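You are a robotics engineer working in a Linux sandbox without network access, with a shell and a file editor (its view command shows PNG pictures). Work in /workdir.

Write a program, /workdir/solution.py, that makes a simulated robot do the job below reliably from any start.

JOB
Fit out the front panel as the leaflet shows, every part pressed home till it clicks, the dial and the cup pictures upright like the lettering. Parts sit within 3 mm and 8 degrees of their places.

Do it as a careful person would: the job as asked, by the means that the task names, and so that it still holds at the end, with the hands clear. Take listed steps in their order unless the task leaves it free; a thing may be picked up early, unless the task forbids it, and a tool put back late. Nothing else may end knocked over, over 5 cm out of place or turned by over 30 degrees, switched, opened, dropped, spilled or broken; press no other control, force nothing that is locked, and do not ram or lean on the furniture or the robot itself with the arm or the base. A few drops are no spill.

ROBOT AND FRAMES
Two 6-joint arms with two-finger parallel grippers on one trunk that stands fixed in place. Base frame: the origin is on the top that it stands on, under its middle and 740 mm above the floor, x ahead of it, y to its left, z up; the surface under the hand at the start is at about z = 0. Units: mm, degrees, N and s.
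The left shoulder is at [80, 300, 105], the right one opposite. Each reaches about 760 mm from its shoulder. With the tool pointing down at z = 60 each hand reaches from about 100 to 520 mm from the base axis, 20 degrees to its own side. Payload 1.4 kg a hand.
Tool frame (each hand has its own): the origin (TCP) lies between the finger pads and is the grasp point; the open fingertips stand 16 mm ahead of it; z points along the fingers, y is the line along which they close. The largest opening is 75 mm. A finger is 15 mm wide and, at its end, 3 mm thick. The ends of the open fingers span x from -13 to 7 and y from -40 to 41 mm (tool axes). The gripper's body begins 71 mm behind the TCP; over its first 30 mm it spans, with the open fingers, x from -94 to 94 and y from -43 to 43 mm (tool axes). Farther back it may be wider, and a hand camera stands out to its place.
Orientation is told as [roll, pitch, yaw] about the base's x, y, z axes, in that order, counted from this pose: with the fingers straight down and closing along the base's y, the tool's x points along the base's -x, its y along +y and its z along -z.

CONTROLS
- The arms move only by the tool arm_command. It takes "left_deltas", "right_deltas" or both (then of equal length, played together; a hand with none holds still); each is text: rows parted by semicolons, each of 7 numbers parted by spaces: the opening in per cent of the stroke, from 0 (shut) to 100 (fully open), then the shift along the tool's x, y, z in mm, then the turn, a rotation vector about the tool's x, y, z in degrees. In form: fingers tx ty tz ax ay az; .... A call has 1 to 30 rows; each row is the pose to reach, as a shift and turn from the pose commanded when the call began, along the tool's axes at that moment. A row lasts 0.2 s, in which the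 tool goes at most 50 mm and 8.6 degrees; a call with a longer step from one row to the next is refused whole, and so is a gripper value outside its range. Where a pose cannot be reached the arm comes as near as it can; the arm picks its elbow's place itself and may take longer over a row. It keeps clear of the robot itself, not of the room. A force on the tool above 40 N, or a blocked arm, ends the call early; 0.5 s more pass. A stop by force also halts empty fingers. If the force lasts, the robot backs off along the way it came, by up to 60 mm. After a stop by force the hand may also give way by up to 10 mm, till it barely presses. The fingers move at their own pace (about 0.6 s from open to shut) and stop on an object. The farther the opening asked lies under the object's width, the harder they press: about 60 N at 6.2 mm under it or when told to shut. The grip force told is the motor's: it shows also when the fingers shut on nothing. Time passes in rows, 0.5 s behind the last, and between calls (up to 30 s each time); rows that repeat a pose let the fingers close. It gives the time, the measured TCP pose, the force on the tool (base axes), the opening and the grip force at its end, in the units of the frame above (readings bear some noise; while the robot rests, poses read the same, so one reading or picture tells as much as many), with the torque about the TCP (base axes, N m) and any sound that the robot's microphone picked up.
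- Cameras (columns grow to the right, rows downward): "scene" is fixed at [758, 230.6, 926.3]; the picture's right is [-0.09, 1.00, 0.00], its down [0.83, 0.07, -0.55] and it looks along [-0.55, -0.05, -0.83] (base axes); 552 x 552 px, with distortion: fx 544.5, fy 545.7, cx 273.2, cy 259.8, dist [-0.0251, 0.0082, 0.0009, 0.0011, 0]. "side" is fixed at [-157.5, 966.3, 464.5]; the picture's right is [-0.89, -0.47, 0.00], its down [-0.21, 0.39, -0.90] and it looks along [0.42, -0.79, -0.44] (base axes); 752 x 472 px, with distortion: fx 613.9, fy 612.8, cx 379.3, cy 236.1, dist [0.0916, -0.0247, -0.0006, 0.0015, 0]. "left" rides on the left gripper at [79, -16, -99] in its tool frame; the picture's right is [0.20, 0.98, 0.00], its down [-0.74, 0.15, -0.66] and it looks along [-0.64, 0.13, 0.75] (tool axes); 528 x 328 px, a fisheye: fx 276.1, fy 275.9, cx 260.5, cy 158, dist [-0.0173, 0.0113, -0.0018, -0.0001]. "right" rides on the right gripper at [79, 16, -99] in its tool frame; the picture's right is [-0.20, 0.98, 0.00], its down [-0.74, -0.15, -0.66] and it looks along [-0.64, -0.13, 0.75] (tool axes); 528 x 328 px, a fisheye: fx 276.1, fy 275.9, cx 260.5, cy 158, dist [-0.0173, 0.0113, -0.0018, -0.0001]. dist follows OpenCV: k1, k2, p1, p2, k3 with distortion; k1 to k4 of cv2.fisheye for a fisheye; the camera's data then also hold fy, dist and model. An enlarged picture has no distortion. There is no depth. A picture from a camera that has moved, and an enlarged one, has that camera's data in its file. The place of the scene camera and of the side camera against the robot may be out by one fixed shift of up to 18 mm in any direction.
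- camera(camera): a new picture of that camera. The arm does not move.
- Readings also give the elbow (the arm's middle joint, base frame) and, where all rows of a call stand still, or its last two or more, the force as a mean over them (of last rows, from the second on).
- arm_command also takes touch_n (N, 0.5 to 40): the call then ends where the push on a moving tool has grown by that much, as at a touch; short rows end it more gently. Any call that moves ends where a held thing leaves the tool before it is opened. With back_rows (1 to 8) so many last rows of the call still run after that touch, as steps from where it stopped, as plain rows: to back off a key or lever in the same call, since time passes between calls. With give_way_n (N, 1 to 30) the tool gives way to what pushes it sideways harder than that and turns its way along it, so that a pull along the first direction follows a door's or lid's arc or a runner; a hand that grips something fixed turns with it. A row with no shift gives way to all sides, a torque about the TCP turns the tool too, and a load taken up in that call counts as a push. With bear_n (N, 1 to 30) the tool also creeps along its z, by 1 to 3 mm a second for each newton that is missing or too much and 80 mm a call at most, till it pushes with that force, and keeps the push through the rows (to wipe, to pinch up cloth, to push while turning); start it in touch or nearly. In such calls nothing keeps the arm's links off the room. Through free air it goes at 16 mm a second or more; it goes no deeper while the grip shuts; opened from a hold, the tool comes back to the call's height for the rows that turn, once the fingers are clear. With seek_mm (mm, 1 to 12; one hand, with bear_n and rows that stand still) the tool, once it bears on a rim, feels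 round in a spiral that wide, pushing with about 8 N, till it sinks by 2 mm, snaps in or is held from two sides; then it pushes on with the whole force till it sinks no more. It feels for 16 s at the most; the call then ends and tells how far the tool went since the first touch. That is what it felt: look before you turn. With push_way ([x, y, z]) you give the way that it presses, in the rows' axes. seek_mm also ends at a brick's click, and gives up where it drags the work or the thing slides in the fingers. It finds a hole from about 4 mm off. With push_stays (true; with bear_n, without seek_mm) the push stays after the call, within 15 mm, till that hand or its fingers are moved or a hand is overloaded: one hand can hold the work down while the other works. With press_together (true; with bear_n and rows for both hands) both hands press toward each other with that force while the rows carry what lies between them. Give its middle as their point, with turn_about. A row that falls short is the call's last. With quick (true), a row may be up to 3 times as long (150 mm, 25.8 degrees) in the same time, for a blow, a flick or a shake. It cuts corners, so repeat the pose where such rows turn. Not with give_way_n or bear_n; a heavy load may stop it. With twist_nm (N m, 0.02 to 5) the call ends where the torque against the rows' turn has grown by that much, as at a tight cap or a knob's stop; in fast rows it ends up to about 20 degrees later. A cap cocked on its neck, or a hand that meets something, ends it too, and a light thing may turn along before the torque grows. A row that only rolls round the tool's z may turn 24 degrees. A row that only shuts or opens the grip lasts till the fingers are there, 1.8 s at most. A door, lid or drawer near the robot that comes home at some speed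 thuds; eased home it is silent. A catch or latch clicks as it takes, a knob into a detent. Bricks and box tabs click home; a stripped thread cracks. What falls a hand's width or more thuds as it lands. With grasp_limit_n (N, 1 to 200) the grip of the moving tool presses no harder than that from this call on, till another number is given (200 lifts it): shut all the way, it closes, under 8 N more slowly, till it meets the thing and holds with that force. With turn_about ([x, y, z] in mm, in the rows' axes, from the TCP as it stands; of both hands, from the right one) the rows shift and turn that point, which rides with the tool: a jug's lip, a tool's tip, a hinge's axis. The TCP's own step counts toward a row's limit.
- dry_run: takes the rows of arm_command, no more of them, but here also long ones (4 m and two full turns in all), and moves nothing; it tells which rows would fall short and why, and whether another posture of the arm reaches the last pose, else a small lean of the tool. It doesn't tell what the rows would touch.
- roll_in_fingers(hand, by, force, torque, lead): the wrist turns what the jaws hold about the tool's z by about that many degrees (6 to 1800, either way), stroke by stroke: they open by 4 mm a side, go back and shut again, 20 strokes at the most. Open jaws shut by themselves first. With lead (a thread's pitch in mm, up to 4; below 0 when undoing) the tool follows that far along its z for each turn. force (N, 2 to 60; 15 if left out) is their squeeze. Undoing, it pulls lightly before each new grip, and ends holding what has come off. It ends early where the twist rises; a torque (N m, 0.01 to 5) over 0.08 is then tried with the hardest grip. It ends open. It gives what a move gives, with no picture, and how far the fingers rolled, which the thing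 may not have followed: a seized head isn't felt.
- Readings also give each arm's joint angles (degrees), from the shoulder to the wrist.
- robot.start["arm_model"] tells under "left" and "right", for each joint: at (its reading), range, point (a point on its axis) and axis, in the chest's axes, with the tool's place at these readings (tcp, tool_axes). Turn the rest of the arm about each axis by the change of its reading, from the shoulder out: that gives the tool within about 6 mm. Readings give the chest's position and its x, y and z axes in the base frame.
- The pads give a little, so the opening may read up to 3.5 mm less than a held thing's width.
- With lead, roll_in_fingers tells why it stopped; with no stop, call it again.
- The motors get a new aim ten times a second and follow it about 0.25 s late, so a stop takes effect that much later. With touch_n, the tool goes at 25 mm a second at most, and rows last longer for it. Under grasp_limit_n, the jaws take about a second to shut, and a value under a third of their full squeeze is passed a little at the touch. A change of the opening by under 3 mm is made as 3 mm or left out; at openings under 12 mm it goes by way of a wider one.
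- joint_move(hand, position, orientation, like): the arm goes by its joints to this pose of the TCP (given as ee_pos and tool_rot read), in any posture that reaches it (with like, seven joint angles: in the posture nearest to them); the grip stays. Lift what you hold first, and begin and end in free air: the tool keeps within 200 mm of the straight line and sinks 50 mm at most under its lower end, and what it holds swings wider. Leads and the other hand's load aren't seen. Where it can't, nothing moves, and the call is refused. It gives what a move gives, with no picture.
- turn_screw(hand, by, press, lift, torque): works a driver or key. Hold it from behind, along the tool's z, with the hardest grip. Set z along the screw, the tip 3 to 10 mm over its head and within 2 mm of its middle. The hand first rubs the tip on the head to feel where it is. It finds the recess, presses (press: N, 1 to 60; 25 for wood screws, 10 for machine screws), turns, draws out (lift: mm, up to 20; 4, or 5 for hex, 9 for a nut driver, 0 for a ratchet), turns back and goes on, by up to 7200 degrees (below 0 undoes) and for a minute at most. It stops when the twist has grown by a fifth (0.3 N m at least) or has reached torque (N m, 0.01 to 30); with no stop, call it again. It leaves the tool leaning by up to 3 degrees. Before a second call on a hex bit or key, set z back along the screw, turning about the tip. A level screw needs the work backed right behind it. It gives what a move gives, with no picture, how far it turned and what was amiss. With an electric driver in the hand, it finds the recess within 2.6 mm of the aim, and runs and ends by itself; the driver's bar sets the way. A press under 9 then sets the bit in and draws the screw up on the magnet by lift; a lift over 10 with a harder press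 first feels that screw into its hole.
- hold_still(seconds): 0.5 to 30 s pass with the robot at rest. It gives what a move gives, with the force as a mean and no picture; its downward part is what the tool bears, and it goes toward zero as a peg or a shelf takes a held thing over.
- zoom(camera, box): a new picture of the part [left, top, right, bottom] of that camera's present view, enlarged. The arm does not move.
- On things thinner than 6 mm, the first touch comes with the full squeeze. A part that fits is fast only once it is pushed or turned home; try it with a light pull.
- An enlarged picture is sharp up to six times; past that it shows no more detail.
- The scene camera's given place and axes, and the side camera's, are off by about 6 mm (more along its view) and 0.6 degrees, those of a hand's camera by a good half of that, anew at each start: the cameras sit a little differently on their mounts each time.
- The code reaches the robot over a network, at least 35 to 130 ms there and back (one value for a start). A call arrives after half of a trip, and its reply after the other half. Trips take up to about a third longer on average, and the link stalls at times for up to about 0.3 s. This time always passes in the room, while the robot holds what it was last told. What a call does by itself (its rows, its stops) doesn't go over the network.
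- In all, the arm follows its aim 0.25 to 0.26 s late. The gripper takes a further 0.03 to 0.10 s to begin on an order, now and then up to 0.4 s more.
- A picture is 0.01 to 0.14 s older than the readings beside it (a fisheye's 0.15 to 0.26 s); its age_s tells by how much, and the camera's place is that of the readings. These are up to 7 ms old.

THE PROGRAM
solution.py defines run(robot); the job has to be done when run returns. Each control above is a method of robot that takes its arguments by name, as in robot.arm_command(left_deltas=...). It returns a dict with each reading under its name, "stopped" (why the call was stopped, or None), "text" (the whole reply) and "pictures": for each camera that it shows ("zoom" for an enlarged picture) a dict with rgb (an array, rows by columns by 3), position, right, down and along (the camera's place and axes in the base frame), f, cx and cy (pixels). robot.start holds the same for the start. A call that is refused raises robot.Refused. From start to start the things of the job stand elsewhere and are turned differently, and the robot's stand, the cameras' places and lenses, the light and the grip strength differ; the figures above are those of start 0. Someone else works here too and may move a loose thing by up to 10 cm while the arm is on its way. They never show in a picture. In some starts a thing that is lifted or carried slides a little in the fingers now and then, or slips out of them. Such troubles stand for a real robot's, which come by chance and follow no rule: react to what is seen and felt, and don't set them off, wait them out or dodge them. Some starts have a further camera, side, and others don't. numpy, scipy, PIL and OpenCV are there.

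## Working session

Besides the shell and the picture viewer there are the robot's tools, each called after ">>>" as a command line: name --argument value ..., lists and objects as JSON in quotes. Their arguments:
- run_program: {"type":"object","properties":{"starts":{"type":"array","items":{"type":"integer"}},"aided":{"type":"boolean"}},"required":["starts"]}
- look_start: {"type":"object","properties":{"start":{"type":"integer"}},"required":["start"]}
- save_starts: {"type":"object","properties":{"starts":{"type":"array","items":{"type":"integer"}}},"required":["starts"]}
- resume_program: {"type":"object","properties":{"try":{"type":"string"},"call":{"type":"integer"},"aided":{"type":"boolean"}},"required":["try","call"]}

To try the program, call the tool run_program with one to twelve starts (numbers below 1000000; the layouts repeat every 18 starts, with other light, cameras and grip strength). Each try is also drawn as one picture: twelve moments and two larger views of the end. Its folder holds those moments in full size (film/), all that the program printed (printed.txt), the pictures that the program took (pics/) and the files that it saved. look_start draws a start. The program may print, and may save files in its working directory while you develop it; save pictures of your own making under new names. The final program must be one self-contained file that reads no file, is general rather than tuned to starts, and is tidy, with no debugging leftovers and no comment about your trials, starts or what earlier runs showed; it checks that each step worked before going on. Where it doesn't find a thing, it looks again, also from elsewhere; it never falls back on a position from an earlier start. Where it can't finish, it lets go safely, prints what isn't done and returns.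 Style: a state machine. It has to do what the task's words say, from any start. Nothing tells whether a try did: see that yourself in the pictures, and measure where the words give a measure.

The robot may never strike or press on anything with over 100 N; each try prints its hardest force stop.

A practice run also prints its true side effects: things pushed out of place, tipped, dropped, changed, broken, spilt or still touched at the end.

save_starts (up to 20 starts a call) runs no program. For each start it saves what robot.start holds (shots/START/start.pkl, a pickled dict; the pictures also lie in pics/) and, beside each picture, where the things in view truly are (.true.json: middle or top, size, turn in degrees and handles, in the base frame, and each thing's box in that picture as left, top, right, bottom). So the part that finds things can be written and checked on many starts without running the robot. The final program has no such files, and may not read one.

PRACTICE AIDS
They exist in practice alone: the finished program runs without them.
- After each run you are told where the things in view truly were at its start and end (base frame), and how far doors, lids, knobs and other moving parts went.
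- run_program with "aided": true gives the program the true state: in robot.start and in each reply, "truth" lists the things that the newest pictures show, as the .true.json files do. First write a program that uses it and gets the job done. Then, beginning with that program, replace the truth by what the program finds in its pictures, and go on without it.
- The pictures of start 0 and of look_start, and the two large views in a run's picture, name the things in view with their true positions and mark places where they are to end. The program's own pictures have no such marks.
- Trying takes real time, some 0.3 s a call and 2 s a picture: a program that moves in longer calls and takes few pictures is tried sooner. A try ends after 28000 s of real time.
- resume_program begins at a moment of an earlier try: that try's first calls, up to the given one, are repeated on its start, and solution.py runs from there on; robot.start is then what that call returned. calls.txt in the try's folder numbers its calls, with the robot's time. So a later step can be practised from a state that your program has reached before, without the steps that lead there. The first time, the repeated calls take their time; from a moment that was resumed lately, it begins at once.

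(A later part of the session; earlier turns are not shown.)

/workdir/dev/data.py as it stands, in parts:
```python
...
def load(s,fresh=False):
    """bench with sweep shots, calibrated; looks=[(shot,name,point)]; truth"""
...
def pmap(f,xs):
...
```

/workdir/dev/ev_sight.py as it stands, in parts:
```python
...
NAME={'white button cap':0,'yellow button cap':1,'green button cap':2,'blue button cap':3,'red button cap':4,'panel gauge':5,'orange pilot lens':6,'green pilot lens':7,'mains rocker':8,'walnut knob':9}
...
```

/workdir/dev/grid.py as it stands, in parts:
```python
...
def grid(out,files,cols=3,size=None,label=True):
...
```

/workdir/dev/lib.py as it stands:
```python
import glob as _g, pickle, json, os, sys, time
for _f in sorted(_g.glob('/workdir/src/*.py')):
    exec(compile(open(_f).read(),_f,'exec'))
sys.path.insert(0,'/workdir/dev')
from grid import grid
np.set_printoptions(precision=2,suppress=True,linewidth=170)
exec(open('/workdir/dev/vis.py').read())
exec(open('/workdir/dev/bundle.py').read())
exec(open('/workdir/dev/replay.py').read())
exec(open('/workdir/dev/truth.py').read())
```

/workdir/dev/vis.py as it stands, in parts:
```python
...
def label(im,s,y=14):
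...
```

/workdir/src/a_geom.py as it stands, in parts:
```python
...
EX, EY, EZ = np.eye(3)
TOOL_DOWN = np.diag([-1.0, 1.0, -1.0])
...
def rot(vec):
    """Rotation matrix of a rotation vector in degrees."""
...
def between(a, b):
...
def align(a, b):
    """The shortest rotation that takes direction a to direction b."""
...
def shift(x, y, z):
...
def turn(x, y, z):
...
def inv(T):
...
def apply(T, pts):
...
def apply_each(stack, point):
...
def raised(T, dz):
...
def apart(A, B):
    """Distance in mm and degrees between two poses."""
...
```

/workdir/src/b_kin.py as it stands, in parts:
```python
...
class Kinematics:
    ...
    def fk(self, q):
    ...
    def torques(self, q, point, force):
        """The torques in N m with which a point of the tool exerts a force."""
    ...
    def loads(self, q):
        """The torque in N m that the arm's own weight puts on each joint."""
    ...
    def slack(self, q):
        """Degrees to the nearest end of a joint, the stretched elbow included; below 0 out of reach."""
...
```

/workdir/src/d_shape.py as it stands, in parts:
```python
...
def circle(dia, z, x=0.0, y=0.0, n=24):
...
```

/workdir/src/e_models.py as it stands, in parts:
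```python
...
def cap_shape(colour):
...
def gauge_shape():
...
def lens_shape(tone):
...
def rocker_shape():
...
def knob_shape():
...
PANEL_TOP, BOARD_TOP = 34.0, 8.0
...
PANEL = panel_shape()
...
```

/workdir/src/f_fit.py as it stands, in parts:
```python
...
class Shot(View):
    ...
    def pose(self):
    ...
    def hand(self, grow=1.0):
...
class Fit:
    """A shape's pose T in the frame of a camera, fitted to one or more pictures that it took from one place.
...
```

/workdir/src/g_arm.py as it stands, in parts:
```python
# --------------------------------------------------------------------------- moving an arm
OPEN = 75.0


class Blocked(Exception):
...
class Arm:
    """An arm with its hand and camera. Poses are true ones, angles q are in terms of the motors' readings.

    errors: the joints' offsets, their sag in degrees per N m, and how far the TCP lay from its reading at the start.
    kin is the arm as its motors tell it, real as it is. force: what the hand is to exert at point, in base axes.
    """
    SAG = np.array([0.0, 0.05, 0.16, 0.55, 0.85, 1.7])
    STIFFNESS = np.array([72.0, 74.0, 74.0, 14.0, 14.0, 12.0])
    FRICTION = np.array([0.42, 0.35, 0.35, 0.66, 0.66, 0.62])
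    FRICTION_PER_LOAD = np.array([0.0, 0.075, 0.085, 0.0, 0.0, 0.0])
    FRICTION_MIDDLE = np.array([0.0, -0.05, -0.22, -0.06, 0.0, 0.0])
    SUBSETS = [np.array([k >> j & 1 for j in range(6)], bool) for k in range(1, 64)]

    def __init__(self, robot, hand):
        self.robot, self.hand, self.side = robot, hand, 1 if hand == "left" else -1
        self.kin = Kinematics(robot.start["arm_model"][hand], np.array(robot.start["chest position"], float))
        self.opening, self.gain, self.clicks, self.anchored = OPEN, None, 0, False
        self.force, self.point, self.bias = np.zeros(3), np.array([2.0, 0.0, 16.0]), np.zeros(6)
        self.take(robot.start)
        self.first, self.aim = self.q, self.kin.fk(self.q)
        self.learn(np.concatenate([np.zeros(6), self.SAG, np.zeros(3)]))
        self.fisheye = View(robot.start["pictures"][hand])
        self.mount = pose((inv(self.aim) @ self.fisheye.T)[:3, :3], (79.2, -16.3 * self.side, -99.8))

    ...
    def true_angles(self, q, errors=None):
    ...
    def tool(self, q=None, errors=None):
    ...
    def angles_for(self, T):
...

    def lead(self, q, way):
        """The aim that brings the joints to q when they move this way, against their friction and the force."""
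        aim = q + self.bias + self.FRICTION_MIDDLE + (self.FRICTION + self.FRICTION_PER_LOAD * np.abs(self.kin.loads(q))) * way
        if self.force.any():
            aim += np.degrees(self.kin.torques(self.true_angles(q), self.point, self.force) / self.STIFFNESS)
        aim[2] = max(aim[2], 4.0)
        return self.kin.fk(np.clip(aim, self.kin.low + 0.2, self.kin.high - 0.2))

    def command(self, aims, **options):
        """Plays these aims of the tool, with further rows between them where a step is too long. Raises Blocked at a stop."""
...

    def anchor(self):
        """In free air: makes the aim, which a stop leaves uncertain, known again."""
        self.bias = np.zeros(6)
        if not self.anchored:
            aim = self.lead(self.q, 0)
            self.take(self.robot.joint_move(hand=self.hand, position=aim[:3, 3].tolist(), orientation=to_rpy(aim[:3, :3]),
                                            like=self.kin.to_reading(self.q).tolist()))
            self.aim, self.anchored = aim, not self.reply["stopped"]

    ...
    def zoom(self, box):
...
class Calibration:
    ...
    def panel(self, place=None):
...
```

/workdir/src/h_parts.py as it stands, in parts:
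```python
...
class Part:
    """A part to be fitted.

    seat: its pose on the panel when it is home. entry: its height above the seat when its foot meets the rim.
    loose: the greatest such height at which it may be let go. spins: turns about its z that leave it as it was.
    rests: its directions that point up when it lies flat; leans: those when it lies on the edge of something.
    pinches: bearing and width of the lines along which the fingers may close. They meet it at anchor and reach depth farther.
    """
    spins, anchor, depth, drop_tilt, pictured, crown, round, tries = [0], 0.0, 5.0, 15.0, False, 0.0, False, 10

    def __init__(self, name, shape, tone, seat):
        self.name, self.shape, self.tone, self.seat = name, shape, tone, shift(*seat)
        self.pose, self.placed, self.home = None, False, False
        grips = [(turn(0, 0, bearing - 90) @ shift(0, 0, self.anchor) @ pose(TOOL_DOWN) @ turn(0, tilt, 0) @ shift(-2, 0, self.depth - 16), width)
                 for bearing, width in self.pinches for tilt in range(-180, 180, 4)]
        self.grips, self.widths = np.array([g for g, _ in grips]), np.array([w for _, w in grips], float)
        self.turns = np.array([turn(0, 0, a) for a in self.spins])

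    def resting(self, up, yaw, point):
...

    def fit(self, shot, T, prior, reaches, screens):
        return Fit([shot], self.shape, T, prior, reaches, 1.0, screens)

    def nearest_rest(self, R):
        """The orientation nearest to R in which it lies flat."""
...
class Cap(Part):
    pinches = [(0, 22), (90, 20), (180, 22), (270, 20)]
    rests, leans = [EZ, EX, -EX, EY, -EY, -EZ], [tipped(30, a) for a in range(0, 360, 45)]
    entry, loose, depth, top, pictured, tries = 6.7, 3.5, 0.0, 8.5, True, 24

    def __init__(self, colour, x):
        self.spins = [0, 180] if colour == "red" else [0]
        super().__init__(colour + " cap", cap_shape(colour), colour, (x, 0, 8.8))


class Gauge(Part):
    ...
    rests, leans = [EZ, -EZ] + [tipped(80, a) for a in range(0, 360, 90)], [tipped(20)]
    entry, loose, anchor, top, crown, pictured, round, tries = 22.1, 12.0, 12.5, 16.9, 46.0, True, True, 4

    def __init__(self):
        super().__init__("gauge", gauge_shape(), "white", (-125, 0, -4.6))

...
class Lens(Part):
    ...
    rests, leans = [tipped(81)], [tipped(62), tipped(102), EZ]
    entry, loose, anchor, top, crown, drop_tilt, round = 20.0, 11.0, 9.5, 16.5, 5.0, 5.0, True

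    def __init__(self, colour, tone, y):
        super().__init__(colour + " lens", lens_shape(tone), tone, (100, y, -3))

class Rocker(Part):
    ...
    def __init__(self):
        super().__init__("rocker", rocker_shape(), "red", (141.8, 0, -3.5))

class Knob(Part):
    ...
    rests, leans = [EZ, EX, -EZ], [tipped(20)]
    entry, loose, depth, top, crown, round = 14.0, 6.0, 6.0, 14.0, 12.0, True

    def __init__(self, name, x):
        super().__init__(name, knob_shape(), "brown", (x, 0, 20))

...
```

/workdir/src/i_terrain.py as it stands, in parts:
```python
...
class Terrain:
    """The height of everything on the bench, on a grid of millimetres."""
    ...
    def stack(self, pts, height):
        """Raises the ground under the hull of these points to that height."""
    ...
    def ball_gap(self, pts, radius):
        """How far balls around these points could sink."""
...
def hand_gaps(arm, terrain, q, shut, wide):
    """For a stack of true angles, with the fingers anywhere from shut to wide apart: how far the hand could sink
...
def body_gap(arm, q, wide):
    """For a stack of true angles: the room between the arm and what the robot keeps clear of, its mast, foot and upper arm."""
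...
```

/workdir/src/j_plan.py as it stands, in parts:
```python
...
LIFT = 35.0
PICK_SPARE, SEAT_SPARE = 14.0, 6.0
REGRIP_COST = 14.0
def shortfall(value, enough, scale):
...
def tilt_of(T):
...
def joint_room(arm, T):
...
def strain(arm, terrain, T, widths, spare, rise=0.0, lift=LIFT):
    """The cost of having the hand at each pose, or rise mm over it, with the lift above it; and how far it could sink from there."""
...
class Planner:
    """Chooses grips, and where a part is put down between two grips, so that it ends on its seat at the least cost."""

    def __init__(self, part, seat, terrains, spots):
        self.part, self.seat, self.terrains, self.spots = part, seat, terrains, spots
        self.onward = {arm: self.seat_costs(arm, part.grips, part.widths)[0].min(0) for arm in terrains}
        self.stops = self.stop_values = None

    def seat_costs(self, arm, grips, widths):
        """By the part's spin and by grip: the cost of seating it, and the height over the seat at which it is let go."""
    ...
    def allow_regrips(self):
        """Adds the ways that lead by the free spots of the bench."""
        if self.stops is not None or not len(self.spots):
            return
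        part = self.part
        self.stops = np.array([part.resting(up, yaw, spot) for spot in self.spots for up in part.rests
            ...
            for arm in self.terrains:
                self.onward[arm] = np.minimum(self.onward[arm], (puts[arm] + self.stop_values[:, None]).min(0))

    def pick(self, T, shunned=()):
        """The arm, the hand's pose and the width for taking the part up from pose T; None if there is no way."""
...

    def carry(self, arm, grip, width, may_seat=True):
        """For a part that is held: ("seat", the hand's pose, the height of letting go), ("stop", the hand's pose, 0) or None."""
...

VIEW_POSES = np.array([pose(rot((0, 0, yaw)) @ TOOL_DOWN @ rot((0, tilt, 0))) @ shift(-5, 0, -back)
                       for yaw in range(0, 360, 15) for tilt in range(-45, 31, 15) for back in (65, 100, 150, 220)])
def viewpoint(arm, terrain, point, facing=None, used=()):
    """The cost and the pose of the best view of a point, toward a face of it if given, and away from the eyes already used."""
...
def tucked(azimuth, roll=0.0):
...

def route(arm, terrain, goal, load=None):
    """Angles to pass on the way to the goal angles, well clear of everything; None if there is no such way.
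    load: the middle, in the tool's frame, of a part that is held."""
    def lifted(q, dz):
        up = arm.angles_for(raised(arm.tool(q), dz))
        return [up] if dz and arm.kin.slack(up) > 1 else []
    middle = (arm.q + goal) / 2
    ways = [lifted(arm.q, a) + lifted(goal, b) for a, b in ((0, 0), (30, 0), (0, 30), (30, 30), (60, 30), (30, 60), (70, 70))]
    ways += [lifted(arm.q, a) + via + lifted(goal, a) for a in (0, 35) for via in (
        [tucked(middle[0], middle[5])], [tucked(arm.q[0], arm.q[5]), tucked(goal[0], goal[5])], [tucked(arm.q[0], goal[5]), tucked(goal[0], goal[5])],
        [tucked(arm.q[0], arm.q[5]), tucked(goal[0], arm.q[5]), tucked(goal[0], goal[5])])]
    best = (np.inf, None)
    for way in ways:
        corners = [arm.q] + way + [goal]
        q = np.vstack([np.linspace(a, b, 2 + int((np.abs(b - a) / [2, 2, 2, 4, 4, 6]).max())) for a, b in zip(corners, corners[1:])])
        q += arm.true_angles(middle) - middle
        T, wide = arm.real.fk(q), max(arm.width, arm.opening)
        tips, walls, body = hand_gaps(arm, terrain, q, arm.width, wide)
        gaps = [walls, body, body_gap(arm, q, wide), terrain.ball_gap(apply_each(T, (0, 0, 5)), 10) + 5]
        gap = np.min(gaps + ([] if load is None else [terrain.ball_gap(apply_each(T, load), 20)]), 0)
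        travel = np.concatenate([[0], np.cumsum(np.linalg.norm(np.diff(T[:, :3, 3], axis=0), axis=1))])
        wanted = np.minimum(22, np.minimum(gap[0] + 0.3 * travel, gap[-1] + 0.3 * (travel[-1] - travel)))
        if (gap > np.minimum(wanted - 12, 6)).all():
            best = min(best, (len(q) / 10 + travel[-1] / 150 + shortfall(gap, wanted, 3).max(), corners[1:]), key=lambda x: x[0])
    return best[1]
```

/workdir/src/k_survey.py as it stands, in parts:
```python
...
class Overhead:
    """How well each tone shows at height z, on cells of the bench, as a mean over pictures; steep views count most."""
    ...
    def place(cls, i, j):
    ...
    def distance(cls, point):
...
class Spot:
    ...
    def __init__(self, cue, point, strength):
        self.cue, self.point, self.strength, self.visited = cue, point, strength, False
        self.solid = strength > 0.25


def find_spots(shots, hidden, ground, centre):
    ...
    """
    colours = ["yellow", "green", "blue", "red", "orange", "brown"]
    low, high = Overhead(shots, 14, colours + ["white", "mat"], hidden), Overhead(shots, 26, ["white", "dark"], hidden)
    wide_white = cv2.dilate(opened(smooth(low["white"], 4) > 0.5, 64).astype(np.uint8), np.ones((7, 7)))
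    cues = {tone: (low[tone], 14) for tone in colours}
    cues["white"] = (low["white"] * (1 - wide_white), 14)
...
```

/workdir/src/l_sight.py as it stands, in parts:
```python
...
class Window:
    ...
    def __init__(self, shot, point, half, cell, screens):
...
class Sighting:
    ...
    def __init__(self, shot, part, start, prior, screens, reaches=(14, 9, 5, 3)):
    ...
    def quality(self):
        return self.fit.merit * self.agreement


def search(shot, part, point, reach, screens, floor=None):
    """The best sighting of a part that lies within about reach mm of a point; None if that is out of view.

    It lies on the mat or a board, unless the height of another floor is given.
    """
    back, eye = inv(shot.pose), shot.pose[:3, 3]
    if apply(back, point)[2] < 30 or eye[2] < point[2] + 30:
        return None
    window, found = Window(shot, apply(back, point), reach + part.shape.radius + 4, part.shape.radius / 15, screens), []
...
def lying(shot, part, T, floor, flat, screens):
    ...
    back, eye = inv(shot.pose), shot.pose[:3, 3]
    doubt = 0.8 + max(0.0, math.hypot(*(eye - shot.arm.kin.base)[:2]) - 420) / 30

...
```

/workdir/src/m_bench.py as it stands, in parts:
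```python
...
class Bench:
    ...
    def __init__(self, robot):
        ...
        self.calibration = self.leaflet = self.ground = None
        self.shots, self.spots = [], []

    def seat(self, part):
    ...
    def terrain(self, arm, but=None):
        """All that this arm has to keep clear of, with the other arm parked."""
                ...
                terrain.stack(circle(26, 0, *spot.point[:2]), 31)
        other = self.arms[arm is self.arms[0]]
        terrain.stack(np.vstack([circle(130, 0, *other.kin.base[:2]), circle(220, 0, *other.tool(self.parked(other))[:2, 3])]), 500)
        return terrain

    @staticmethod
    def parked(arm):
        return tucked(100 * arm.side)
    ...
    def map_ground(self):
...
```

```bash
cd /workdir && cat > dev/mk_poses.py <<'E'
exec(open('/workdir/dev/ev_sight.py').read().split("def f(s)")[0])
def f(s):
    b,looks,truth=load(s); out={}; kn=9
    for t in truth:
        if t['name'] not in NAME or np.hypot(*t['centre'][:2])>800: continue
        k=NAME[t['name']]
        if k==9: k=kn; kn+=1
        if k>10: continue
        part=b.parts[k]; T=None
        if t['tilt']>3 and s!=8:
            for shot,name,p in looks:
                if name==t['name'] and np.linalg.norm(p-t['centre'])<25:
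                    S=search(shot,part,p,25,[shot.hand(),(PANEL,inv(shot.pose)@b.calibration.panel(),1)])
                    if S and S.quality>.3: T=S.pose
        if T is None:
            T=pose(rot((0,0,t['yaw']))@rot((0,t['tilt'],0)),t['centre'])
        out[k]=T
    return out
pickle.dump(pmap(f,range(18)),open('/workdir/cache/poses.pkl','wb'))
E
time python3 dev/mk_poses.py
python3 - <<'E'
p='/workdir/src/m_bench.py'; s=open(p).read()
s=s.replace('''    @staticmethod
    def parked(arm):''','''    def free_spots(self, but):
        """Points of bare mat for putting a part down: at three distances from each arm, and where both reach."""
        taken = self.terrain(None, but).heights[::Overhead.CELL, ::Overhead.CELL] > 0
        room = cv2.distanceTransform((self.ground.mat & ~taken).astype(np.uint8), cv2.DIST_L2, 5) * Overhead.CELL
        reach = [Overhead.distance(arm.kin.base) for arm in self.arms]
        cost = shortfall(room, 85, 22) + 1e3 * (room < 38) + Overhead.distance(self.calibration.place) / 150 + shortfall(Overhead.distance((0, 0)), 200, 30)
        cost += 1e3 * (np.indices(room.shape)[0] * Overhead.CELL + Terrain.CORNER[0] < 20)
        for point in self.taken:
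            cost += 1e3 * (Overhead.distance(point) < 50)
        wishes = [((r - radius) / 25) ** 2 for r in reach for radius in (230, 310, 390)] + [shortfall(far, np.maximum(*reach), 30) for far in (340, 420)]
        spots = []
        for wish in wishes:
            i, j = np.unravel_index((cost + wish).argmin(), cost.shape)
            if cost[i, j] < 1e3 and all(np.linalg.norm(Overhead.place(i, j) - spot[:2]) > 25 for spot in spots):
                spots.append(np.append(Overhead.place(i, j), 0.0))
        return spots

    @staticmethod
    def parked(arm):''')
s=s.replace('''        other = self.arms[arm is self.arms[0]]
        terrain.stack(np.vstack([circle(130, 0, *other.kin.base[:2]), circle(220, 0, *other.tool(self.parked(other))[:2, 3])]), 500)
''','''        for other in self.arms:
            if other is not arm:
                terrain.stack(np.vstack([circle(130, 0, *other.kin.base[:2]), circle(220, 0, *other.tool(self.parked(other))[:2, 3])]), 500)
''')
s=s.replace("self.shots, self.spots = [], []","self.shots, self.spots, self.taken = [], [], []")
open(p,'w').write(s)
E
cat > dev/ev_plan.py <<'E'
exec(open('/workdir/dev/data.py').read())
POSES=pickle.load(open('/workdir/cache/poses.pkl','rb'))
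def f(s):
    b,looks,truth=load(s); b.map_ground(); out=[]
    for k,T in POSES[s].items(): b.parts[k].pose=T
    for sp in b.spots: sp.solid=sp.cue=='dark' and sp.strength>.65 and all(np.linalg.norm(p.pose[:2,3]-sp.point[:2])>30 for p in b.parts if p.pose is not None)
    for a in b.arms: a.q=b.parked(a)
    for k,part in enumerate(b.parts):
        if part.pose is None: out.append(f'{k}:none'); continue
        t0=time.time(); txt=f'{k}:'
        v=min(viewpoint(a,b.terrain(a),part.pose[:3,3])[0] for a in b.arms)
        if v>30: txt+=f'[view {v:.0f}]'
        pl=Planner(part,b.seat(part),{a:b.terrain(a,part) for a in b.arms},b.free_spots(part))
        for n in range(5):
            c=pl.pick(part.pose)
            if c is None: txt+='NOPICK'; break
            a,T,w=c; a.opening=a.width=min(75,w+PICK_SPARE); cp=strain(a,pl.terrains[a],T[None],w,PICK_SPARE)[0][0]
            q=a.angles_for(raised(T,LIFT)); 
            if route(a,b.terrain(a),q) is None: txt+='!route'
            a.q=q; a.width=a.opening=w; G=inv(part.pose)@T; r=pl.carry(a,G,w); txt+=f"{a.hand[0]}{tilt_of(T):.0f}({cp:.0f})"
            if r is None: txt+='NOCARRY'; break
            q=a.angles_for(raised(r[1],part.entry+22 if r[0]=='seat' else LIFT))
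            if route(a,b.terrain(a,part),q,inv(G)[:3,3]) is None: txt+='!route'
            a.q=q
            if r[0]=='seat': txt+=f">S{tilt_of(r[1]):.0f}({pl.seat_costs(a,G[None],w)[0].min():.0f})"+(f'rel{r[2]:.0f}' if r[2] else ''); break
            W=r[1]@inv(G); part.pose=pose(part.nearest_rest(W[:3,:3]),W[:3,3]); part.pose[2,3]-=apply(part.pose,part.shape.verts)[:,2].min(); txt+=f'>P{tilt_of(r[1]):.0f} '
        part.home=True; out.append(txt+(f' {time.time()-t0:.0f}s' if time.time()-t0>4 else ''))
    return f'{s} '+' | '.join(out)
for o in pmap(f,[int(x) for x in sys.argv[1:]] or range(18)): print(o)
E
time python3 dev/ev_plan.py
```

```text
0 0:l0(0)>S0(0) | 1:l0(0)>S0(0) | 2:l0(0)>S0(0) | 3:l0(0)>S0(0) | 4:l0(0)>S0(0) | 5:l32(2)>S32(3)rel0 | 6:l12(2)>P1 r45(3)>S36(5)rel3 | 7:l3(0)>P1 l41(3)>S40(6)rel8 | 8:l3(0)>P2 l42(5)>S40(8)rel7 | 9:l0(0)>S0(0) | 10:l0(0)>S0(0)
1 0:l0(0)>S0(0) | 1:l8(0)>S8(0)rel0 | 2:l0(0)>S0(0) | 3:l4(0)>S4(0) | 4:l16(0)>S16(3)rel1 | 5:l16(0)>S16(1) | 6:l3(0)>P1 r45(3)>S36(5)rel3 | 7:l45(4)>S36(5)rel3 | 8:l2(0)>P2 r38(2)>S44(9)rel7 | 9:l0(0)>S0(0) | 10:l0(0)>S0(0)
2 0:NOPICK | 1:l0(0)>S0(0) | 2:l12(2)>S12(0)rel0 | 3:l8(0)>S8(2)rel0 | 4:l12(2)>S12(0)rel0 | 5:l12(0)>S12(0) | 6:r33(2)>S48(8)rel4 | 7:r29(11)>S52(9)rel7 | 8:r21(1)>P22 r38(2)>S44(9)rel7 | 9:l0(0)>S0(0) | 10:r0(0)>S0(0)
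3 0:l27(1)>P22 r2(0)>P2 r42(4)>S48(14)rel3 | 1:l0(0)>S0(4) | 2:l24(1)>S24(10)rel2 | 3:r0(0)>S0(0) | 4:l8(0)>S8(0)rel0 | 5:r12(0)>S12(0) | 6:l25(3)>S56(10)rel7 | 7:r7(0)>P7 r45(3)>S36(5)rel3 | 8:r33(2)>S24(3)rel7 | 9:l8(0)>S8(0) | 10:r0(0)>S0(0)
4 0:l31(3)>S8(0)rel0 | 1:l0(0)>S0(0) | 2:l8(1)>S8(0)rel0 | 3:l8(0)>S8(4)rel0 | 4:l0(0)>S0(0) | 5:l20(8)>S20(1)rel0 | 6:r37(4)>S44(7)rel3 | 7:r45(3)>S36(5)rel3 | 8:r42(4)>P45 r4(0)>S4(2)rel5 | 9:l0(0)>S0(0) | 10:r0(0)>S0(0)
5 0:l0(0)>S0(0) | 1:r12(0)>S12(4)rel0 | 2:l4(0)>S4(0) | 3:r12(0)>S12(0)rel0 | 4:l12(0)>S12(0)rel0 | 5:r9(0)>S12(0) | 6:r16(11)>P11 r45(3)>S36(5)rel3 | 7:l11(0)>P11 l41(3)>S40(6)rel3 | 8:r46(3)>S36(5)rel7 | 9:l12(0)>S12(0) | 10:r0(0)>S0(0)
6 0:l0(0)>S0(0) | 1:l17(3)>S8(0)rel0 | 2:l0(0)>S0(0) | 3:l4(0)>S4(1) | 4:l0(0)>S0(0) | 5:l12(0)>S12(0) | 6:l6(0)>P1 l45(3)>S36(5)rel3 | 7:r45(3)>S36(5)rel3 | 8:NOPICK | 9:l0(0)>S0(0) | 10:l0(0)>S0(0)
7 0:l28(5)>S28(4)rel2 | 1:NOPICK | 2:l41(3)>P22 l46(3)>S44(12)rel4 | 3:l6(0)>P6 !routel42(4)!route>S48(12)rel3 | 4:l20(1)>S20(3)rel1 | 5:r2(0)>S4(0) | 6:l49(4)>S32(4)rel2 | 7:r16(2)>P15 l45(3)>S36(5)rel3 | 8:r6(0)>P6 !routel42(10)!route>S40(8)rel7 | 9:l12(0)>S12(0) | 10:l0(0)>S0(0)
8 0:l4(2)>S4(6) | 1:r12(0)>S12(0)rel0 | 2:r4(0)>S4(0) | 3:r0(0)>S0(0) | 4:r12(0)>S12(0)rel0 | 5:r0(0)>S0(0) | 6:r7(0)>P7 r45(3)>S36(8)rel3 | 7:r3(0)>P3 r45(3)>S36(5)rel3 | 8:r2(0)>P2 r42(5)>S40(8)rel7 | 9:r12(4)>S12(0) | 10:r4(0)>S4(0)
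9 0:l4(0)>P2 r2(0)>P2 r42(4)>S48(15)rel3 | 1:l0(0)>S0(0) | 2:l0(0)>S0(4) | 3:l4(0)>S4(4) | 4:r31(1)>P30 r42(4)>S48(12)rel3 5s | 5:r0(0)>S0(0) | 6:l41(3)>S28(4)rel5 | 7:l29(2)>S52(8)rel7 | 8:l2(0)>P2 l42(5)>S40(8)rel7 | 9:l28(2)>S28(2) | 10:r0(0)>S0(0)
10 0:l1(1)>P2 l50(9)>P45 l0(0)>S0(0) | 1:l0(0)>S0(0) | 2:l8(2)>S8(4)rel0 | 3:r4(4)>S4(0) | 4:l0(0)>S0(4) | 5:r2(0)>S20(1)rel0 | 6:NOPICK | 7:l19(1)>P19 !routel41(3)>S40(6)rel3 | 8:r38(2)>S44(9)rel7 | 9:l0(0)>S0(0) | 10:r0(0)>S0(0)
11 0:l0(0)>S0(0) | 1:l4(0)>S4(0) | 2:l0(0)>S0(0) | 3:l0(0)>S0(0) | 4:l4(0)>S4(0) | 5:r10(1)>S28(2)rel0 | 6:r21(6)>S60(17)rel2 | 7:r26(5)>S56(18)rel11 | 8:r6(0)>P6 r38(2)>S44(7)rel7 | 9:l24(10)>S24(1) | 10:r0(0)>S0(0)
12 0:l8(0)>S8(0)rel0 | 1:l4(4)>S4(12) | 2:r8(3)>S8(2)rel0 | 3:l0(0)>S0(4) | 4:l4(0)>S4(0) | 5:r0(0)>S0(0) | 6:r12(0)>P35 r37(2)>S44(7)rel3 | 7:r26(4)>S56(15)rel2 | 8:r2(0)>P2 l46(3)>S36(5)rel7 | 9:l32(3)>S32(6) | 10:r20(2)>S20(3)
13 0:l0(0)>S0(0) | 1:l2(0)>S32(5)rel2 | 2:l16(0)>P16 l0(0)>S0(0) | 3:l0(0)>S0(0) | 4:l0(0)>S0(0) | 5:l32(2)>S32(3)rel0 | 6:r37(4)>S44(9)rel2 | 7:l45(4)>S36(5)rel3 | 8:l42(3)>P45 l0(0)>S0(2)rel5 | 9:l0(0)>S0(0) | 10:r0(0)>S0(0)
14 0:l0(1)>S0(0) | 1:l0(0)>S0(4) | 2:l0(0)>S0(0) | 3:l4(0)>S4(0) | 4:l4(0)>S4(0) | 5:r8(0)>S8(0) | 6:r37(7)>S44(7)rel3 | 7:r41(3)>S40(6)rel3 | 8:r42(3)>S40(6)rel7 | 9:l0(0)>S0(0) | 10:r0(0)>S0(0)
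15 0:NOPICK | 1:r0(0)>S0(0) | 2:l0(0)>P0 r0(0)>S0(0) | 3:r0(0)>S0(0) | 4:r0(0)>S0(0) | 5:r0(0)>S0(0) | 6:r38(4)>S44(9)rel6 | 7:r3(0)>P1 r45(3)>S36(5)rel3 | 8:r2(0)>P2 r46(3)>S36(6)rel7 | 9:l0(0)>S0(0) | 10:r0(0)>S0(0)
16 0:l42(13)>S8(0)rel0 | 1:l0(0)>S0(0) | 2:l0(0)>S0(0) | 3:l0(0)>S0(0) | 4:l0(0)>S0(0) | 5:r32(2)>S32(3)rel0 | 6:r41(3)>S40(6)rel3 | 7:l37(3)>S44(7)rel3 | 8:r38(4)>S44(9)rel7 | 9:l0(0)>S0(0) | 10:r0(0)>S0(0)
17 0:l0(1)>S0(0) | 1:l0(0)>S0(4) | 2:r4(0)>S4(0) | 3:l0(0)>S0(4) | 4:l4(0)>S4(0) | 5:r20(1)>S20(1)rel0 | 6:r13(2)>P48 r37(2)>S44(9)rel2 | 7:r25(11)>S56(15)rel11 | 8:r46(3)>P36 r0(0)>S0(2)rel5 | 9:l0(0)>S0(0) | 10:r0(0)>S0(0)
real	0m27.425s
user	0m51.095s
sys	0m1.513s

real	2m26.994s
user	4m34.545s
sys	0m4.840s
```

```bash
cd /workdir && cat > /tmp/t.py <<'E'
exec(open('/workdir/dev/data.py').read())
POSES=pickle.load(open('/workdir/cache/poses.pkl','rb'))
def f(x):
    s,k=x
    b,looks,truth=load(s); b.map_ground()
    for j,T in POSES[s].items(): b.parts[j].pose=T; b.parts[j].home=j<k
    for sp in b.spots: sp.solid=sp.cue=='dark' and sp.strength>.65 and all(np.linalg.norm(POSES[s][j][:2,3]-sp.point[:2])>30 for j in POSES[s])
    part=b.parts[k]; p=part.pose[:3,3]; t=b.terrain(b.arms[int(p[1]<0)],part); txt=f'{s} {k} {p} up {part.pose[2,:3]}'
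    for a in b.arms:
        T=((part.pose@part.turns)[:,None]@part.grips).reshape(-1,4,4); T=T[(T[:,2,2]<-.45)&(abs(T[:,2,1])<.55)]
        q,room=joint_room(a,T); _,r2=joint_room(a,raised(T,35)); ok=(room>3)&(r2>2); txt+=f'\n   {a.hand} r={np.hypot(*(p-a.kin.base)[:2]):.0f} n={len(T)} room {(room>3).sum()} lift {ok.sum()}'
        if ok.any():
            g=hand_gaps(a,b.terrain(a,part),q[ok],20,34); txt+=f' tips {g[0].max():.1f} body {g[2].max():.1f} both {np.minimum(g[0],g[2]).max():.1f} own {body_gap(a,q[ok],34).max():.0f}'
    i,j=(p[:2]-Terrain.CORNER).astype(int); h=np.pad(t.heights,200)[i:i+400,j:j+400][::-1,::-1]
    im=cv2.applyColorMap(np.clip(np.sqrt(h)*18,0,255).astype(np.uint8),cv2.COLORMAP_TURBO)
    for v in apply(part.pose,part.shape.verts): cv2.circle(im,(int(200-(v[1]-p[1])),int(200-(v[0]-p[0]))),1,(255,255,255))
    for sp in b.free_spots(part): cv2.drawMarker(im,(int(200-(sp[1]-p[1])),int(200-(sp[0]-p[0]))),(255,255,255))
    return txt+f'\n   spots {np.array(b.free_spots(part))[:,:2].astype(int).tolist()}',label(im,f'{s} {k}')
R=pmap(f,[(2,0),(6,8),(7,1),(10,6),(15,0),(7,3)])
for r in R: print(r[0])
grid('/workdir/pics/g.png',[r[1] for r in R],3)
E
python3 /tmp/t.py
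```

```text
2 0 [126. 260.   9.] up [0. 0. 1.]
   left r=77 n=124 room 76 lift 68 tips 9.0 body 87.0 both 9.0 own 12
   right r=564 n=124 room 10 lift 9 tips -493.3 body -379.6 both -493.3 own 77
   spots [[134, 102], [248, 548], [412, 466], [266, -180], [364, -352], [136, 54]]
6 8 [399.41 118.87  20.49] up [ 1.   -0.    0.04]
   left r=385 n=62 room 44 lift 43 tips 7.6 body 82.8 both 7.6 own 99
   right r=539 n=62 room 11 lift 11 tips 5.8 body 73.2 both -2.1 own 99
   spots [[176, 492], [186, 588], [378, 534], [178, -102], [354, -204], [422, -158], [158, -78]]
7 1 [713. 219.   9.] up [0. 0. 1.]
   left r=658 n=124 room 5 lift 4 tips 5.3 body -13.0 both -13.0 own 99
   right r=834 n=124 room 0 lift 0
   spots [[248, 428], [292, 504], [366, 540], [286, -256], [368, -296], [428, -334], [198, -14], [116, 130]]
10 6 [441.07 -70.2    8.5 ] up [0.99 0.   0.15]
   left r=531 n=304 room 52 lift 49 tips -1.6 body 59.5 both -1.6 own 99
   right r=445 n=304 room 177 lift 163 tips -1.5 body 75.0 both -1.8 own 99
   spots [[276, 384], [346, 416], [424, 438], [262, -410], [348, -416], [448, -332], [124, -60], [120, -128]]
15 0 [569.  36.   9.] up [0. 0. 1.]
   left r=573 n=124 room 9 lift 9 tips -1.3 body 51.5 both -1.3 own 99
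   right r=610 n=124 room 10 lift 8 tips -2.9 body -1.0 both -2.9 own 99
   spots [[242, 164], [288, 88], [424, 164], [120, -96], [226, -574], [344, -570], [162, 36]]
7 3 [496.6  227.2   11.12] up [-1. -0.  0.]
   left r=443 n=64 room 18 lift 17 tips 10.9 body 83.8 both 10.9 own 99
   right r=685 n=64 room 0 lift 0
   spots [[248, 428], [292, 504], [366, 540], [286, -256], [368, -296], [428, -334], [198, -14], [116, 130]]
```

View /workdir/pics/g.png

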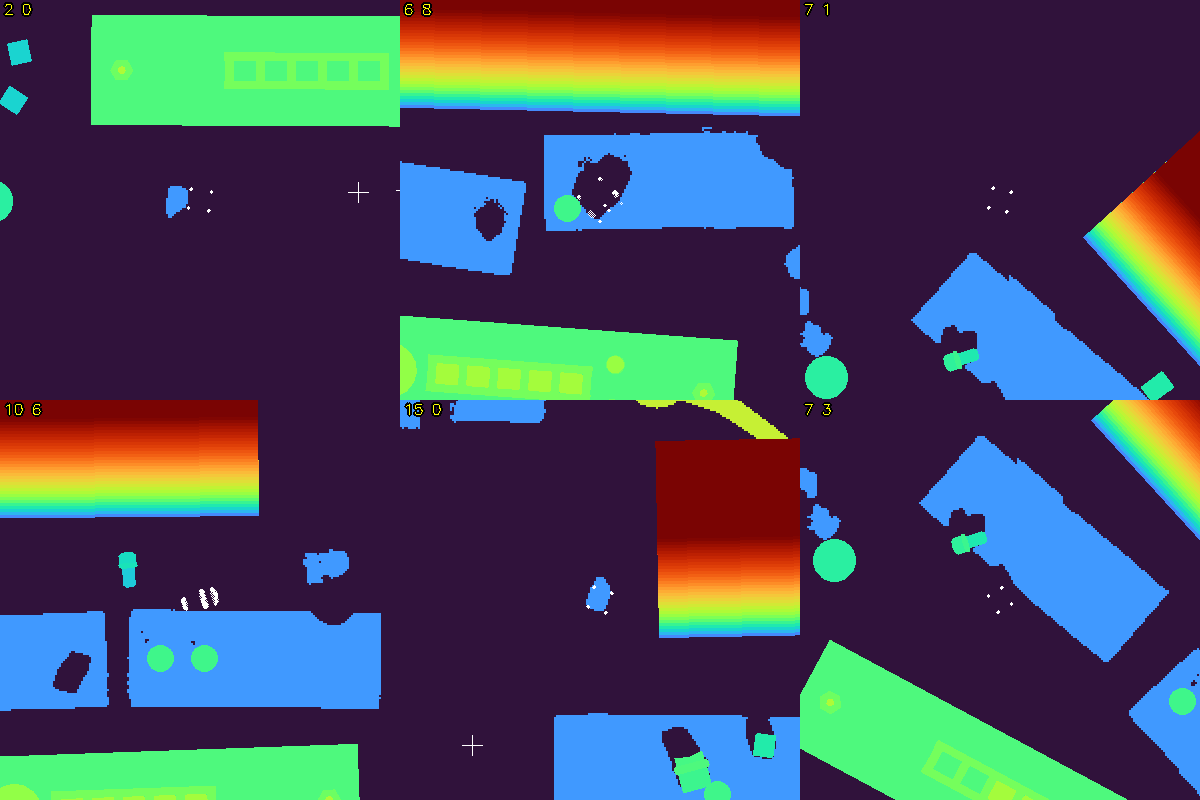

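```bash
cd /workdir && python3 - <<'E'
def sub(p,a,b,n=1):
    s=open(p).read(); assert a in s,(p,a); open(p,'w').write(s.replace(a,b) if n==0 else s.replace(a,b,n))
# ---- arm: load and push
p='src/g_arm.py'
sub(p,"kin is the arm as its motors tell it, real as it is. force: what the hand is to exert at point, in base axes.","kin is the arm as its motors tell it, real as it is. load is the weight in N that the hand carries at point.")
sub(p,"self.force, self.point, self.bias = np.zeros(3), np.array([2.0, 0.0, 16.0]), np.zeros(6)","self.load, self.point, self.bias = 0.0, FINGERTIP, np.zeros(6)")
sub(p,"OPEN = 75.0\n","OPEN = 75.0\nFINGERTIP = np.array([1.5, 0.0, 16.0])\n")
sub(p,'''    def lead(self, q, way):
        """The aim that brings the joints to q when they move this way, against their friction and the force."""
        aim = q + self.bias + self.FRICTION_MIDDLE + (self.FRICTION + self.FRICTION_PER_LOAD * np.abs(self.kin.loads(q))) * way
        if self.force.any():
            aim += np.degrees(self.kin.torques(self.true_angles(q), self.point, self.force) / self.STIFFNESS)
''','''    def lead(self, q, way, push=0.0):
        """The aim that brings the soft joints to q when they move this way, and lets the hand push down with so many N."""
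        aim = q + self.bias + self.FRICTION_MIDDLE
        if push or self.load:
            torque = self.kin.torques(self.true_angles(q), self.point, -EZ)
            aim += np.degrees(torque * (push - self.load) / self.STIFFNESS) + torque * push * self.errors[6:12]
            way = np.clip(way + torque * push, -1, 1)
        aim += (self.FRICTION + self.FRICTION_PER_LOAD * np.abs(self.kin.loads(q))) * way
''')
sub(p,'''    def anchor(self):''','''    def press(self, q, newtons, since=0.0):
        """Builds up a push straight down, toward angles that the hand has nearly reached."""
        start = self.q if since == 0 else q
        way = np.sign(q - start) * (np.abs(q - start) > 0.1)
        self.command([self.lead(start + (q - start) * s, way, since + (newtons - since) * s) for s in (0.25, 0.5, 0.75, 1, 1, 1)])

    def relax(self, since):
        """Ends a push, with the hand where it is."""
        q = self.q - self.kin.torques(self.true_angles(self.q), self.point, -EZ) * since * self.errors[6:12]
        self.command([self.lead(q, 0, since * s) for s in (0.6, 0.3, 0, 0)])

    def anchor(self):''')
# ---- parts
p='src/h_parts.py'
sub(p,'''    pinches: bearing and width of the lines along which the fingers may close. They meet it at anchor and reach depth farther.
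    """
    spins, anchor, depth, drop_tilt, pictured, crown, round, tries = [0], 0.0, 5.0, 15.0, False, 0.0, False, 10
''','''    pinches: bearing and width of the lines along which the fingers may close. They meet it at anchor and reach depth farther.
    top: where it is pressed. cues: the kinds of spot that may be this part. least: the quality from which a sighting counts.
    """
    spins, anchor, depth, drop_tilt, weight = [0], 0.0, 5.0, 15.0, 0.0
    pictured, round, tries, least = False, False, 10, 0.3
''')
sub(p,'''    def __init__(self, name, shape, tone, seat):
        self.name, self.shape, self.tone, self.seat = name, shape, tone, shift(*seat)
        self.pose, self.placed, self.home = None, False, False
''','''    def __init__(self, name, shape, cues, seat):
        self.name, self.shape, self.cues, self.seat = name, shape, cues, shift(*seat)
        self.pose, self.handled, self.clicked, self.home = None, False, False, False
''')
sub(p,'''    def fit(self, shot, T, prior, reaches, screens):
        return Fit(''','''    def seated(self, T, seat):
        """Its pose on the seat that is nearest to T."""
        if len(self.spins) > 2:
            return pose(align(T[:3, 2], seat[:3, 2]) @ T[:3, :3], seat[:3, 3])
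        return min(seat @ self.turns, key=lambda home: apart(home, T)[1])

    def fit(self, shot, T, prior, reaches, screens):
        return Fit(''')
sub(p,"entry, loose, depth, top, pictured, tries = 6.7, 3.5, 0.0, 8.5, True, 24","entry, loose, depth, top, pictured, tries = 6.7, 3.5, -1.0, 8.5, True, 24")
sub(p,'''cap_shape(colour), colour, (x, 0, 8.8))''','''cap_shape(colour), ["white", "dark"] if colour == "white" else [colour], (x, 0, 8.8))''')
sub(p,"entry, loose, anchor, top, crown, pictured, round, tries = 22.1, 12.0, 12.5, 16.9, 46.0, True, True, 4","entry, loose, anchor, top, weight, pictured, round, tries, least = 22.1, 12.0, 12.5, 16.9, 4.0, True, True, 4, 0.5")
sub(p,'gauge_shape(), "white",','gauge_shape(), ["white", "dark", "black"],')
sub(p,"entry, loose, anchor, top, crown, drop_tilt, round = 20.0, 11.0, 9.5, 16.5, 5.0, 5.0, True","entry, loose, anchor, top, drop_tilt, round = 20.0, 11.0, 9.5, 17.0, 5.0, True")
sub(p,'lens_shape(tone), tone,','lens_shape(tone), [colour, "black"],')
sub(p,'rocker_shape(), "red",','rocker_shape(), ["red", "black"],')
sub(p,"entry, loose, depth, top, crown, round = 14.0, 6.0, 6.0, 14.0, 12.0, True","entry, loose, depth, top, round = 14.0, 6.0, 6.0, 14.0, True")
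sub(p,'knob_shape(), "brown",','knob_shape(), ["brown"],')
# ---- survey
p='src/k_survey.py'
sub(p,'colours = ["yellow", "green", "blue", "red", "orange", "brown"]','colours = ["yellow", "green", "blue", "red", "orange", "brown", "black"]')
sub(p,'''        self.cue, self.point, self.strength, self.visited = cue, point, strength, False
        self.solid = strength > 0.25
''','''        self.cue, self.point, self.strength = cue, point, strength
''')
sub(p,'''cues = {tone: (low[tone], 14) for tone in colours}''','''cues = {tone: (low[tone] * (0.4 if tone == "black" else 1.0), 14) for tone in colours}''')
# ---- sight
p='src/l_sight.py'
sub(p,'''        return self.fit.merit * self.agreement
''','''        return self.fit.merit * self.agreement

    @property
    def good(self):
        return self.quality > self.part.least and self.shown > 0.45

    @property
    def sure(self):
        """Whether it is good and shows the part's picture, if it has one."""
        return self.good and (not self.part.pictured or between(-self.local[:3, 3], self.local[:3, 2]) < 72)
''')
sub(p,'''    doubt = 0.8 + max(''','''    doubt = (0.8 if floor <= BOARD_TOP else 4.0) + max(''')
# ---- planner
p='src/j_plan.py'
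s=open(p).read()
i=s.index("    def pick(self, T, shunned=()):"); j=s.index("    def carry(self")
s=s[:i]+'''    def pick(self, T, shunned=(), hand=None):
        """The arm, the hand's pose and its opening for taking the part up from pose T; None if there is no way.

        Poses like the shunned ones cost more, and those like the given pose of the hand less.
        """
        best = self._pick(T, self.KNACKS[:1], shunned, hand)
        if best[0] > 10:
            best = self._pick(T, self.KNACKS, shunned, hand)
        if best[0] > REGRIP_COST + 6 and self.allow_regrips():
            best = self._pick(T, self.KNACKS, shunned, hand)
        return best[1]

    def _pick(self, T, knacks, shunned, hand):
        def like(hands, other):
            return np.einsum("...ij,ij", hands[..., :3, :3], other[:3, :3]) > 2.93
        best, plain = (np.inf, None), (T @ self.part.turns)[:, None] @ self.part.grips
        for extra, roll, rise, spare in knacks:
            if extra >= best[0]:
                break
            hands, widths = raised(plain @ turn(0, 0, roll), rise), self.part.widths + abs(roll) / 6
            for arm, terrain in self.terrains.items():
                cost = strain(arm, terrain, hands, widths, spare)[0] + self.onward[arm] + extra
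                cost += sum(12 * like(hands, failed) for other, failed in shunned if other is arm) - (0 if hand is None else 3 * like(hands, hand))
                s, g = np.unravel_index(cost.argmin(), cost.shape)
                best = min(best, (cost[s, g], (arm, hands[s, g], min(OPEN, widths[g] + spare))), key=lambda x: x[0])
        return best

'''+s[j:]
s=s.replace('''so that it ends on its seat at the least cost."""
''','''so that it ends on its seat at the least cost.

    KNACKS are ways to take a part in a tight place, each with its cost: the hand rolled, held higher, or opened less.
    """
    KNACKS = sorted(((roll / 8) ** 2 + rise ** 2 / 2 + (PICK_SPARE - spare) * 0.8, roll, rise, spare)
                    for roll in (0, -15, 15, -30, 30) for rise in (0, 2, 4) for spare in (PICK_SPARE, 7))
''')
s=s.replace('''        """Adds the ways that lead by the free spots of the bench."""
        if self.stops is not None or not len(self.spots):
            return
''','''        """Adds the ways that lead by the free spots of the bench; tells whether these are new."""
        if self.stops is not None or not len(self.spots):
            return False
''')
s=s.replace('''(puts[arm] + self.stop_values[:, None]).min(0))
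''','''(puts[arm] + self.stop_values[:, None]).min(0))
        return True
''')
i=s.index("def route(")
s=s[:i]+'''def route(arm, terrain, goal, load=None):
    """Angles to pass on the way to the goal angles, well clear of everything; None if there is no such way.
    load: the middle, in the tool's frame, of a part that is held."""
    def lifted(q, dz):
        up = arm.angles_for(raised(arm.tool(q), dz))
        return [up] if dz and arm.kin.slack(up) > 1 else []

    def cost(way):
        corners = [arm.q] + way + [goal]
        q = np.vstack([np.linspace(a, b, 2 + int((np.abs(b - a) / [2, 2, 2, 4, 4, 6]).max())) for a, b in zip(corners, corners[1:])]) + bent
        T, wide = arm.real.fk(q), max(arm.width, arm.opening)
        _, walls, body = hand_gaps(arm, terrain, q, arm.width, wide)
        gaps = [walls, body, body_gap(arm, q, wide), terrain.ball_gap(apply_each(T, (0, 0, 5)), 10) + 5]
        gap = np.min(gaps + ([] if load is None else [terrain.ball_gap(apply_each(T, load), 20)]), 0)
        travel = np.concatenate([[0], np.cumsum(np.linalg.norm(np.diff(T[:, :3, 3], axis=0), axis=1))])

        def wanted(clearance, enough):
            return np.minimum(enough, np.minimum(clearance[0] + 0.3 * travel, clearance[-1] + 0.3 * (travel[-1] - travel)))
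        if (gap < np.minimum(wanted(gap, 22) - 12, 6)).any():
            return np.inf
        return len(q) / 10 + travel[-1] / 150 + shortfall(gap, wanted(gap, 22), 3).max() + shortfall(T[:, 2, 3], wanted(T[:, 2, 3], 80), 12).max()
    middle = (arm.q + goal) / 2
    bent = arm.true_angles(middle) - middle
    ways = [lifted(arm.q, a) + lifted(goal, b) for a, b in ((0, 0), (30, 0), (0, 30), (30, 30), (60, 30), (30, 60), (70, 70))]
    ways += [lifted(arm.q, a) + via + lifted(goal, a) for a in (0, 35) for via in (
        [tucked(middle[0], middle[5])], [tucked(arm.q[0], arm.q[5]), tucked(goal[0], goal[5])], [tucked(arm.q[0], goal[5]), tucked(goal[0], goal[5])],
        [tucked(arm.q[0], arm.q[5]), tucked(goal[0], arm.q[5]), tucked(goal[0], goal[5])])]
    best, chance = min(((cost(way), way) for way in ways), key=lambda x: x[0]), np.random.default_rng(0)
    for k in range(400):
        if best[0] < 25 + k / 4:
            break
        vias = [arm.q + (goal - arm.q) * share * chance.uniform(0.5, 1.3, 6) + chance.normal([0, -12, 0, 0, 0, 0], [20, 10, 18, 18, 15, 15])
                for share in ((0.5,), (0.15, 0.85))[k % 2]]
        if all(arm.kin.slack(via) > 3 for via in vias):
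            way = lifted(arm.q, chance.choice([0, 25])) + vias + lifted(goal, chance.choice([0, 25]))
            best = min(best, (cost(way), way), key=lambda x: x[0])
    return best[1] + [goal] if np.isfinite(best[0]) else None
'''
s=s.replace('''VIEW_POSES = ''','''PRESS_POSES = np.array([pose(rot((0, 0, yaw)) @ TOOL_DOWN @ rot((lean, tilt, 0))) @ shift(*-FINGERTIP)
                        for yaw in range(0, 360, 10) for tilt in range(-36, 37, 6) for lean in (-15, 0, 15)])


def pressing_pose(arm, terrain, point):
    """The cost and the pose of the best way to press on a point with the shut fingers."""
    T = shift(*point) @ PRESS_POSES
    cost = strain(arm, terrain, T, 0.0, 2.0)[0] + (tilt_of(T) / 12) ** 2 + np.linalg.norm(T[:, :3, :3] - arm.tool()[:3, :3], axis=(1, 2)) / 2
    return float(cost.min()), T[cost.argmin()]


VIEW_POSES = ''')
open(p,'w').write(s)
E
python3 - <<'E'
import pickle,cv2,glob
print(cv2.imread(sorted(glob.glob('/workdir/runs/013_start0/pics/*zoom.png'))[40]).shape)
x=pickle.load(open('/workdir/runs/013_start0/log.pkl','rb'))
print([r['text'] for n,k,r in x['log'] if n=='arm_command'][5][:1500])
E
grep -n -i "heard" runs/009_start14/printed.txt | cut -c1-250 | head -5
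```

```text
(528, 528, 3)
t: 18.7
left_ee_pos: [248.8, 300.5, 183.8]
left_tool_rot: [-0.1, -5.7, 0.6]
left_contact_force: [-1.9, 0.5, -0.9]
left_moment: [0.0, -0.06, 0.07]
left_grip_width: 75.0
left_grip_force: 0.1
left_joint angles: [-0.3, -12.0, 0.0, 101.1, 85.3, 89.9, 0.3]
left_elbow: [25.1, 299.9, 362.8]
right_ee_pos: [20.9, -503.9, 172.6]
right_tool_rot: [-0.5, -10.8, -100.1]
right_contact_force: [0.2, -2.2, 1.5]
right_moment: [-0.03, 0.08, -0.01]
right_grip_width: 75.0
right_grip_force: 0.0
right_joint angles: [-100.4, -13.2, 0.0, 104.4, 78.0, 90.4, -0.3]
right_elbow: [66.7, -260.0, 362.2]
left joints allow a turn about the tool's z of: [100.0, -100.0]
chest position: [0.1, 0.0, 105.0]
chest axes: [[1.0, 0.0, 0.0], [0.0, 1.0, 0.0], [0.0, 0.0, 1.0]]
49:bear28 t 170.6 F [-1.4, -1.4, 0.7] w 18.6 stopped stopped in row 8 (left hand): it sank and bears again, or is held from two sides; the commanded pose is now the measured one | left joints allow a turn about the tool's z of: [100.0, -140.0] the le
```

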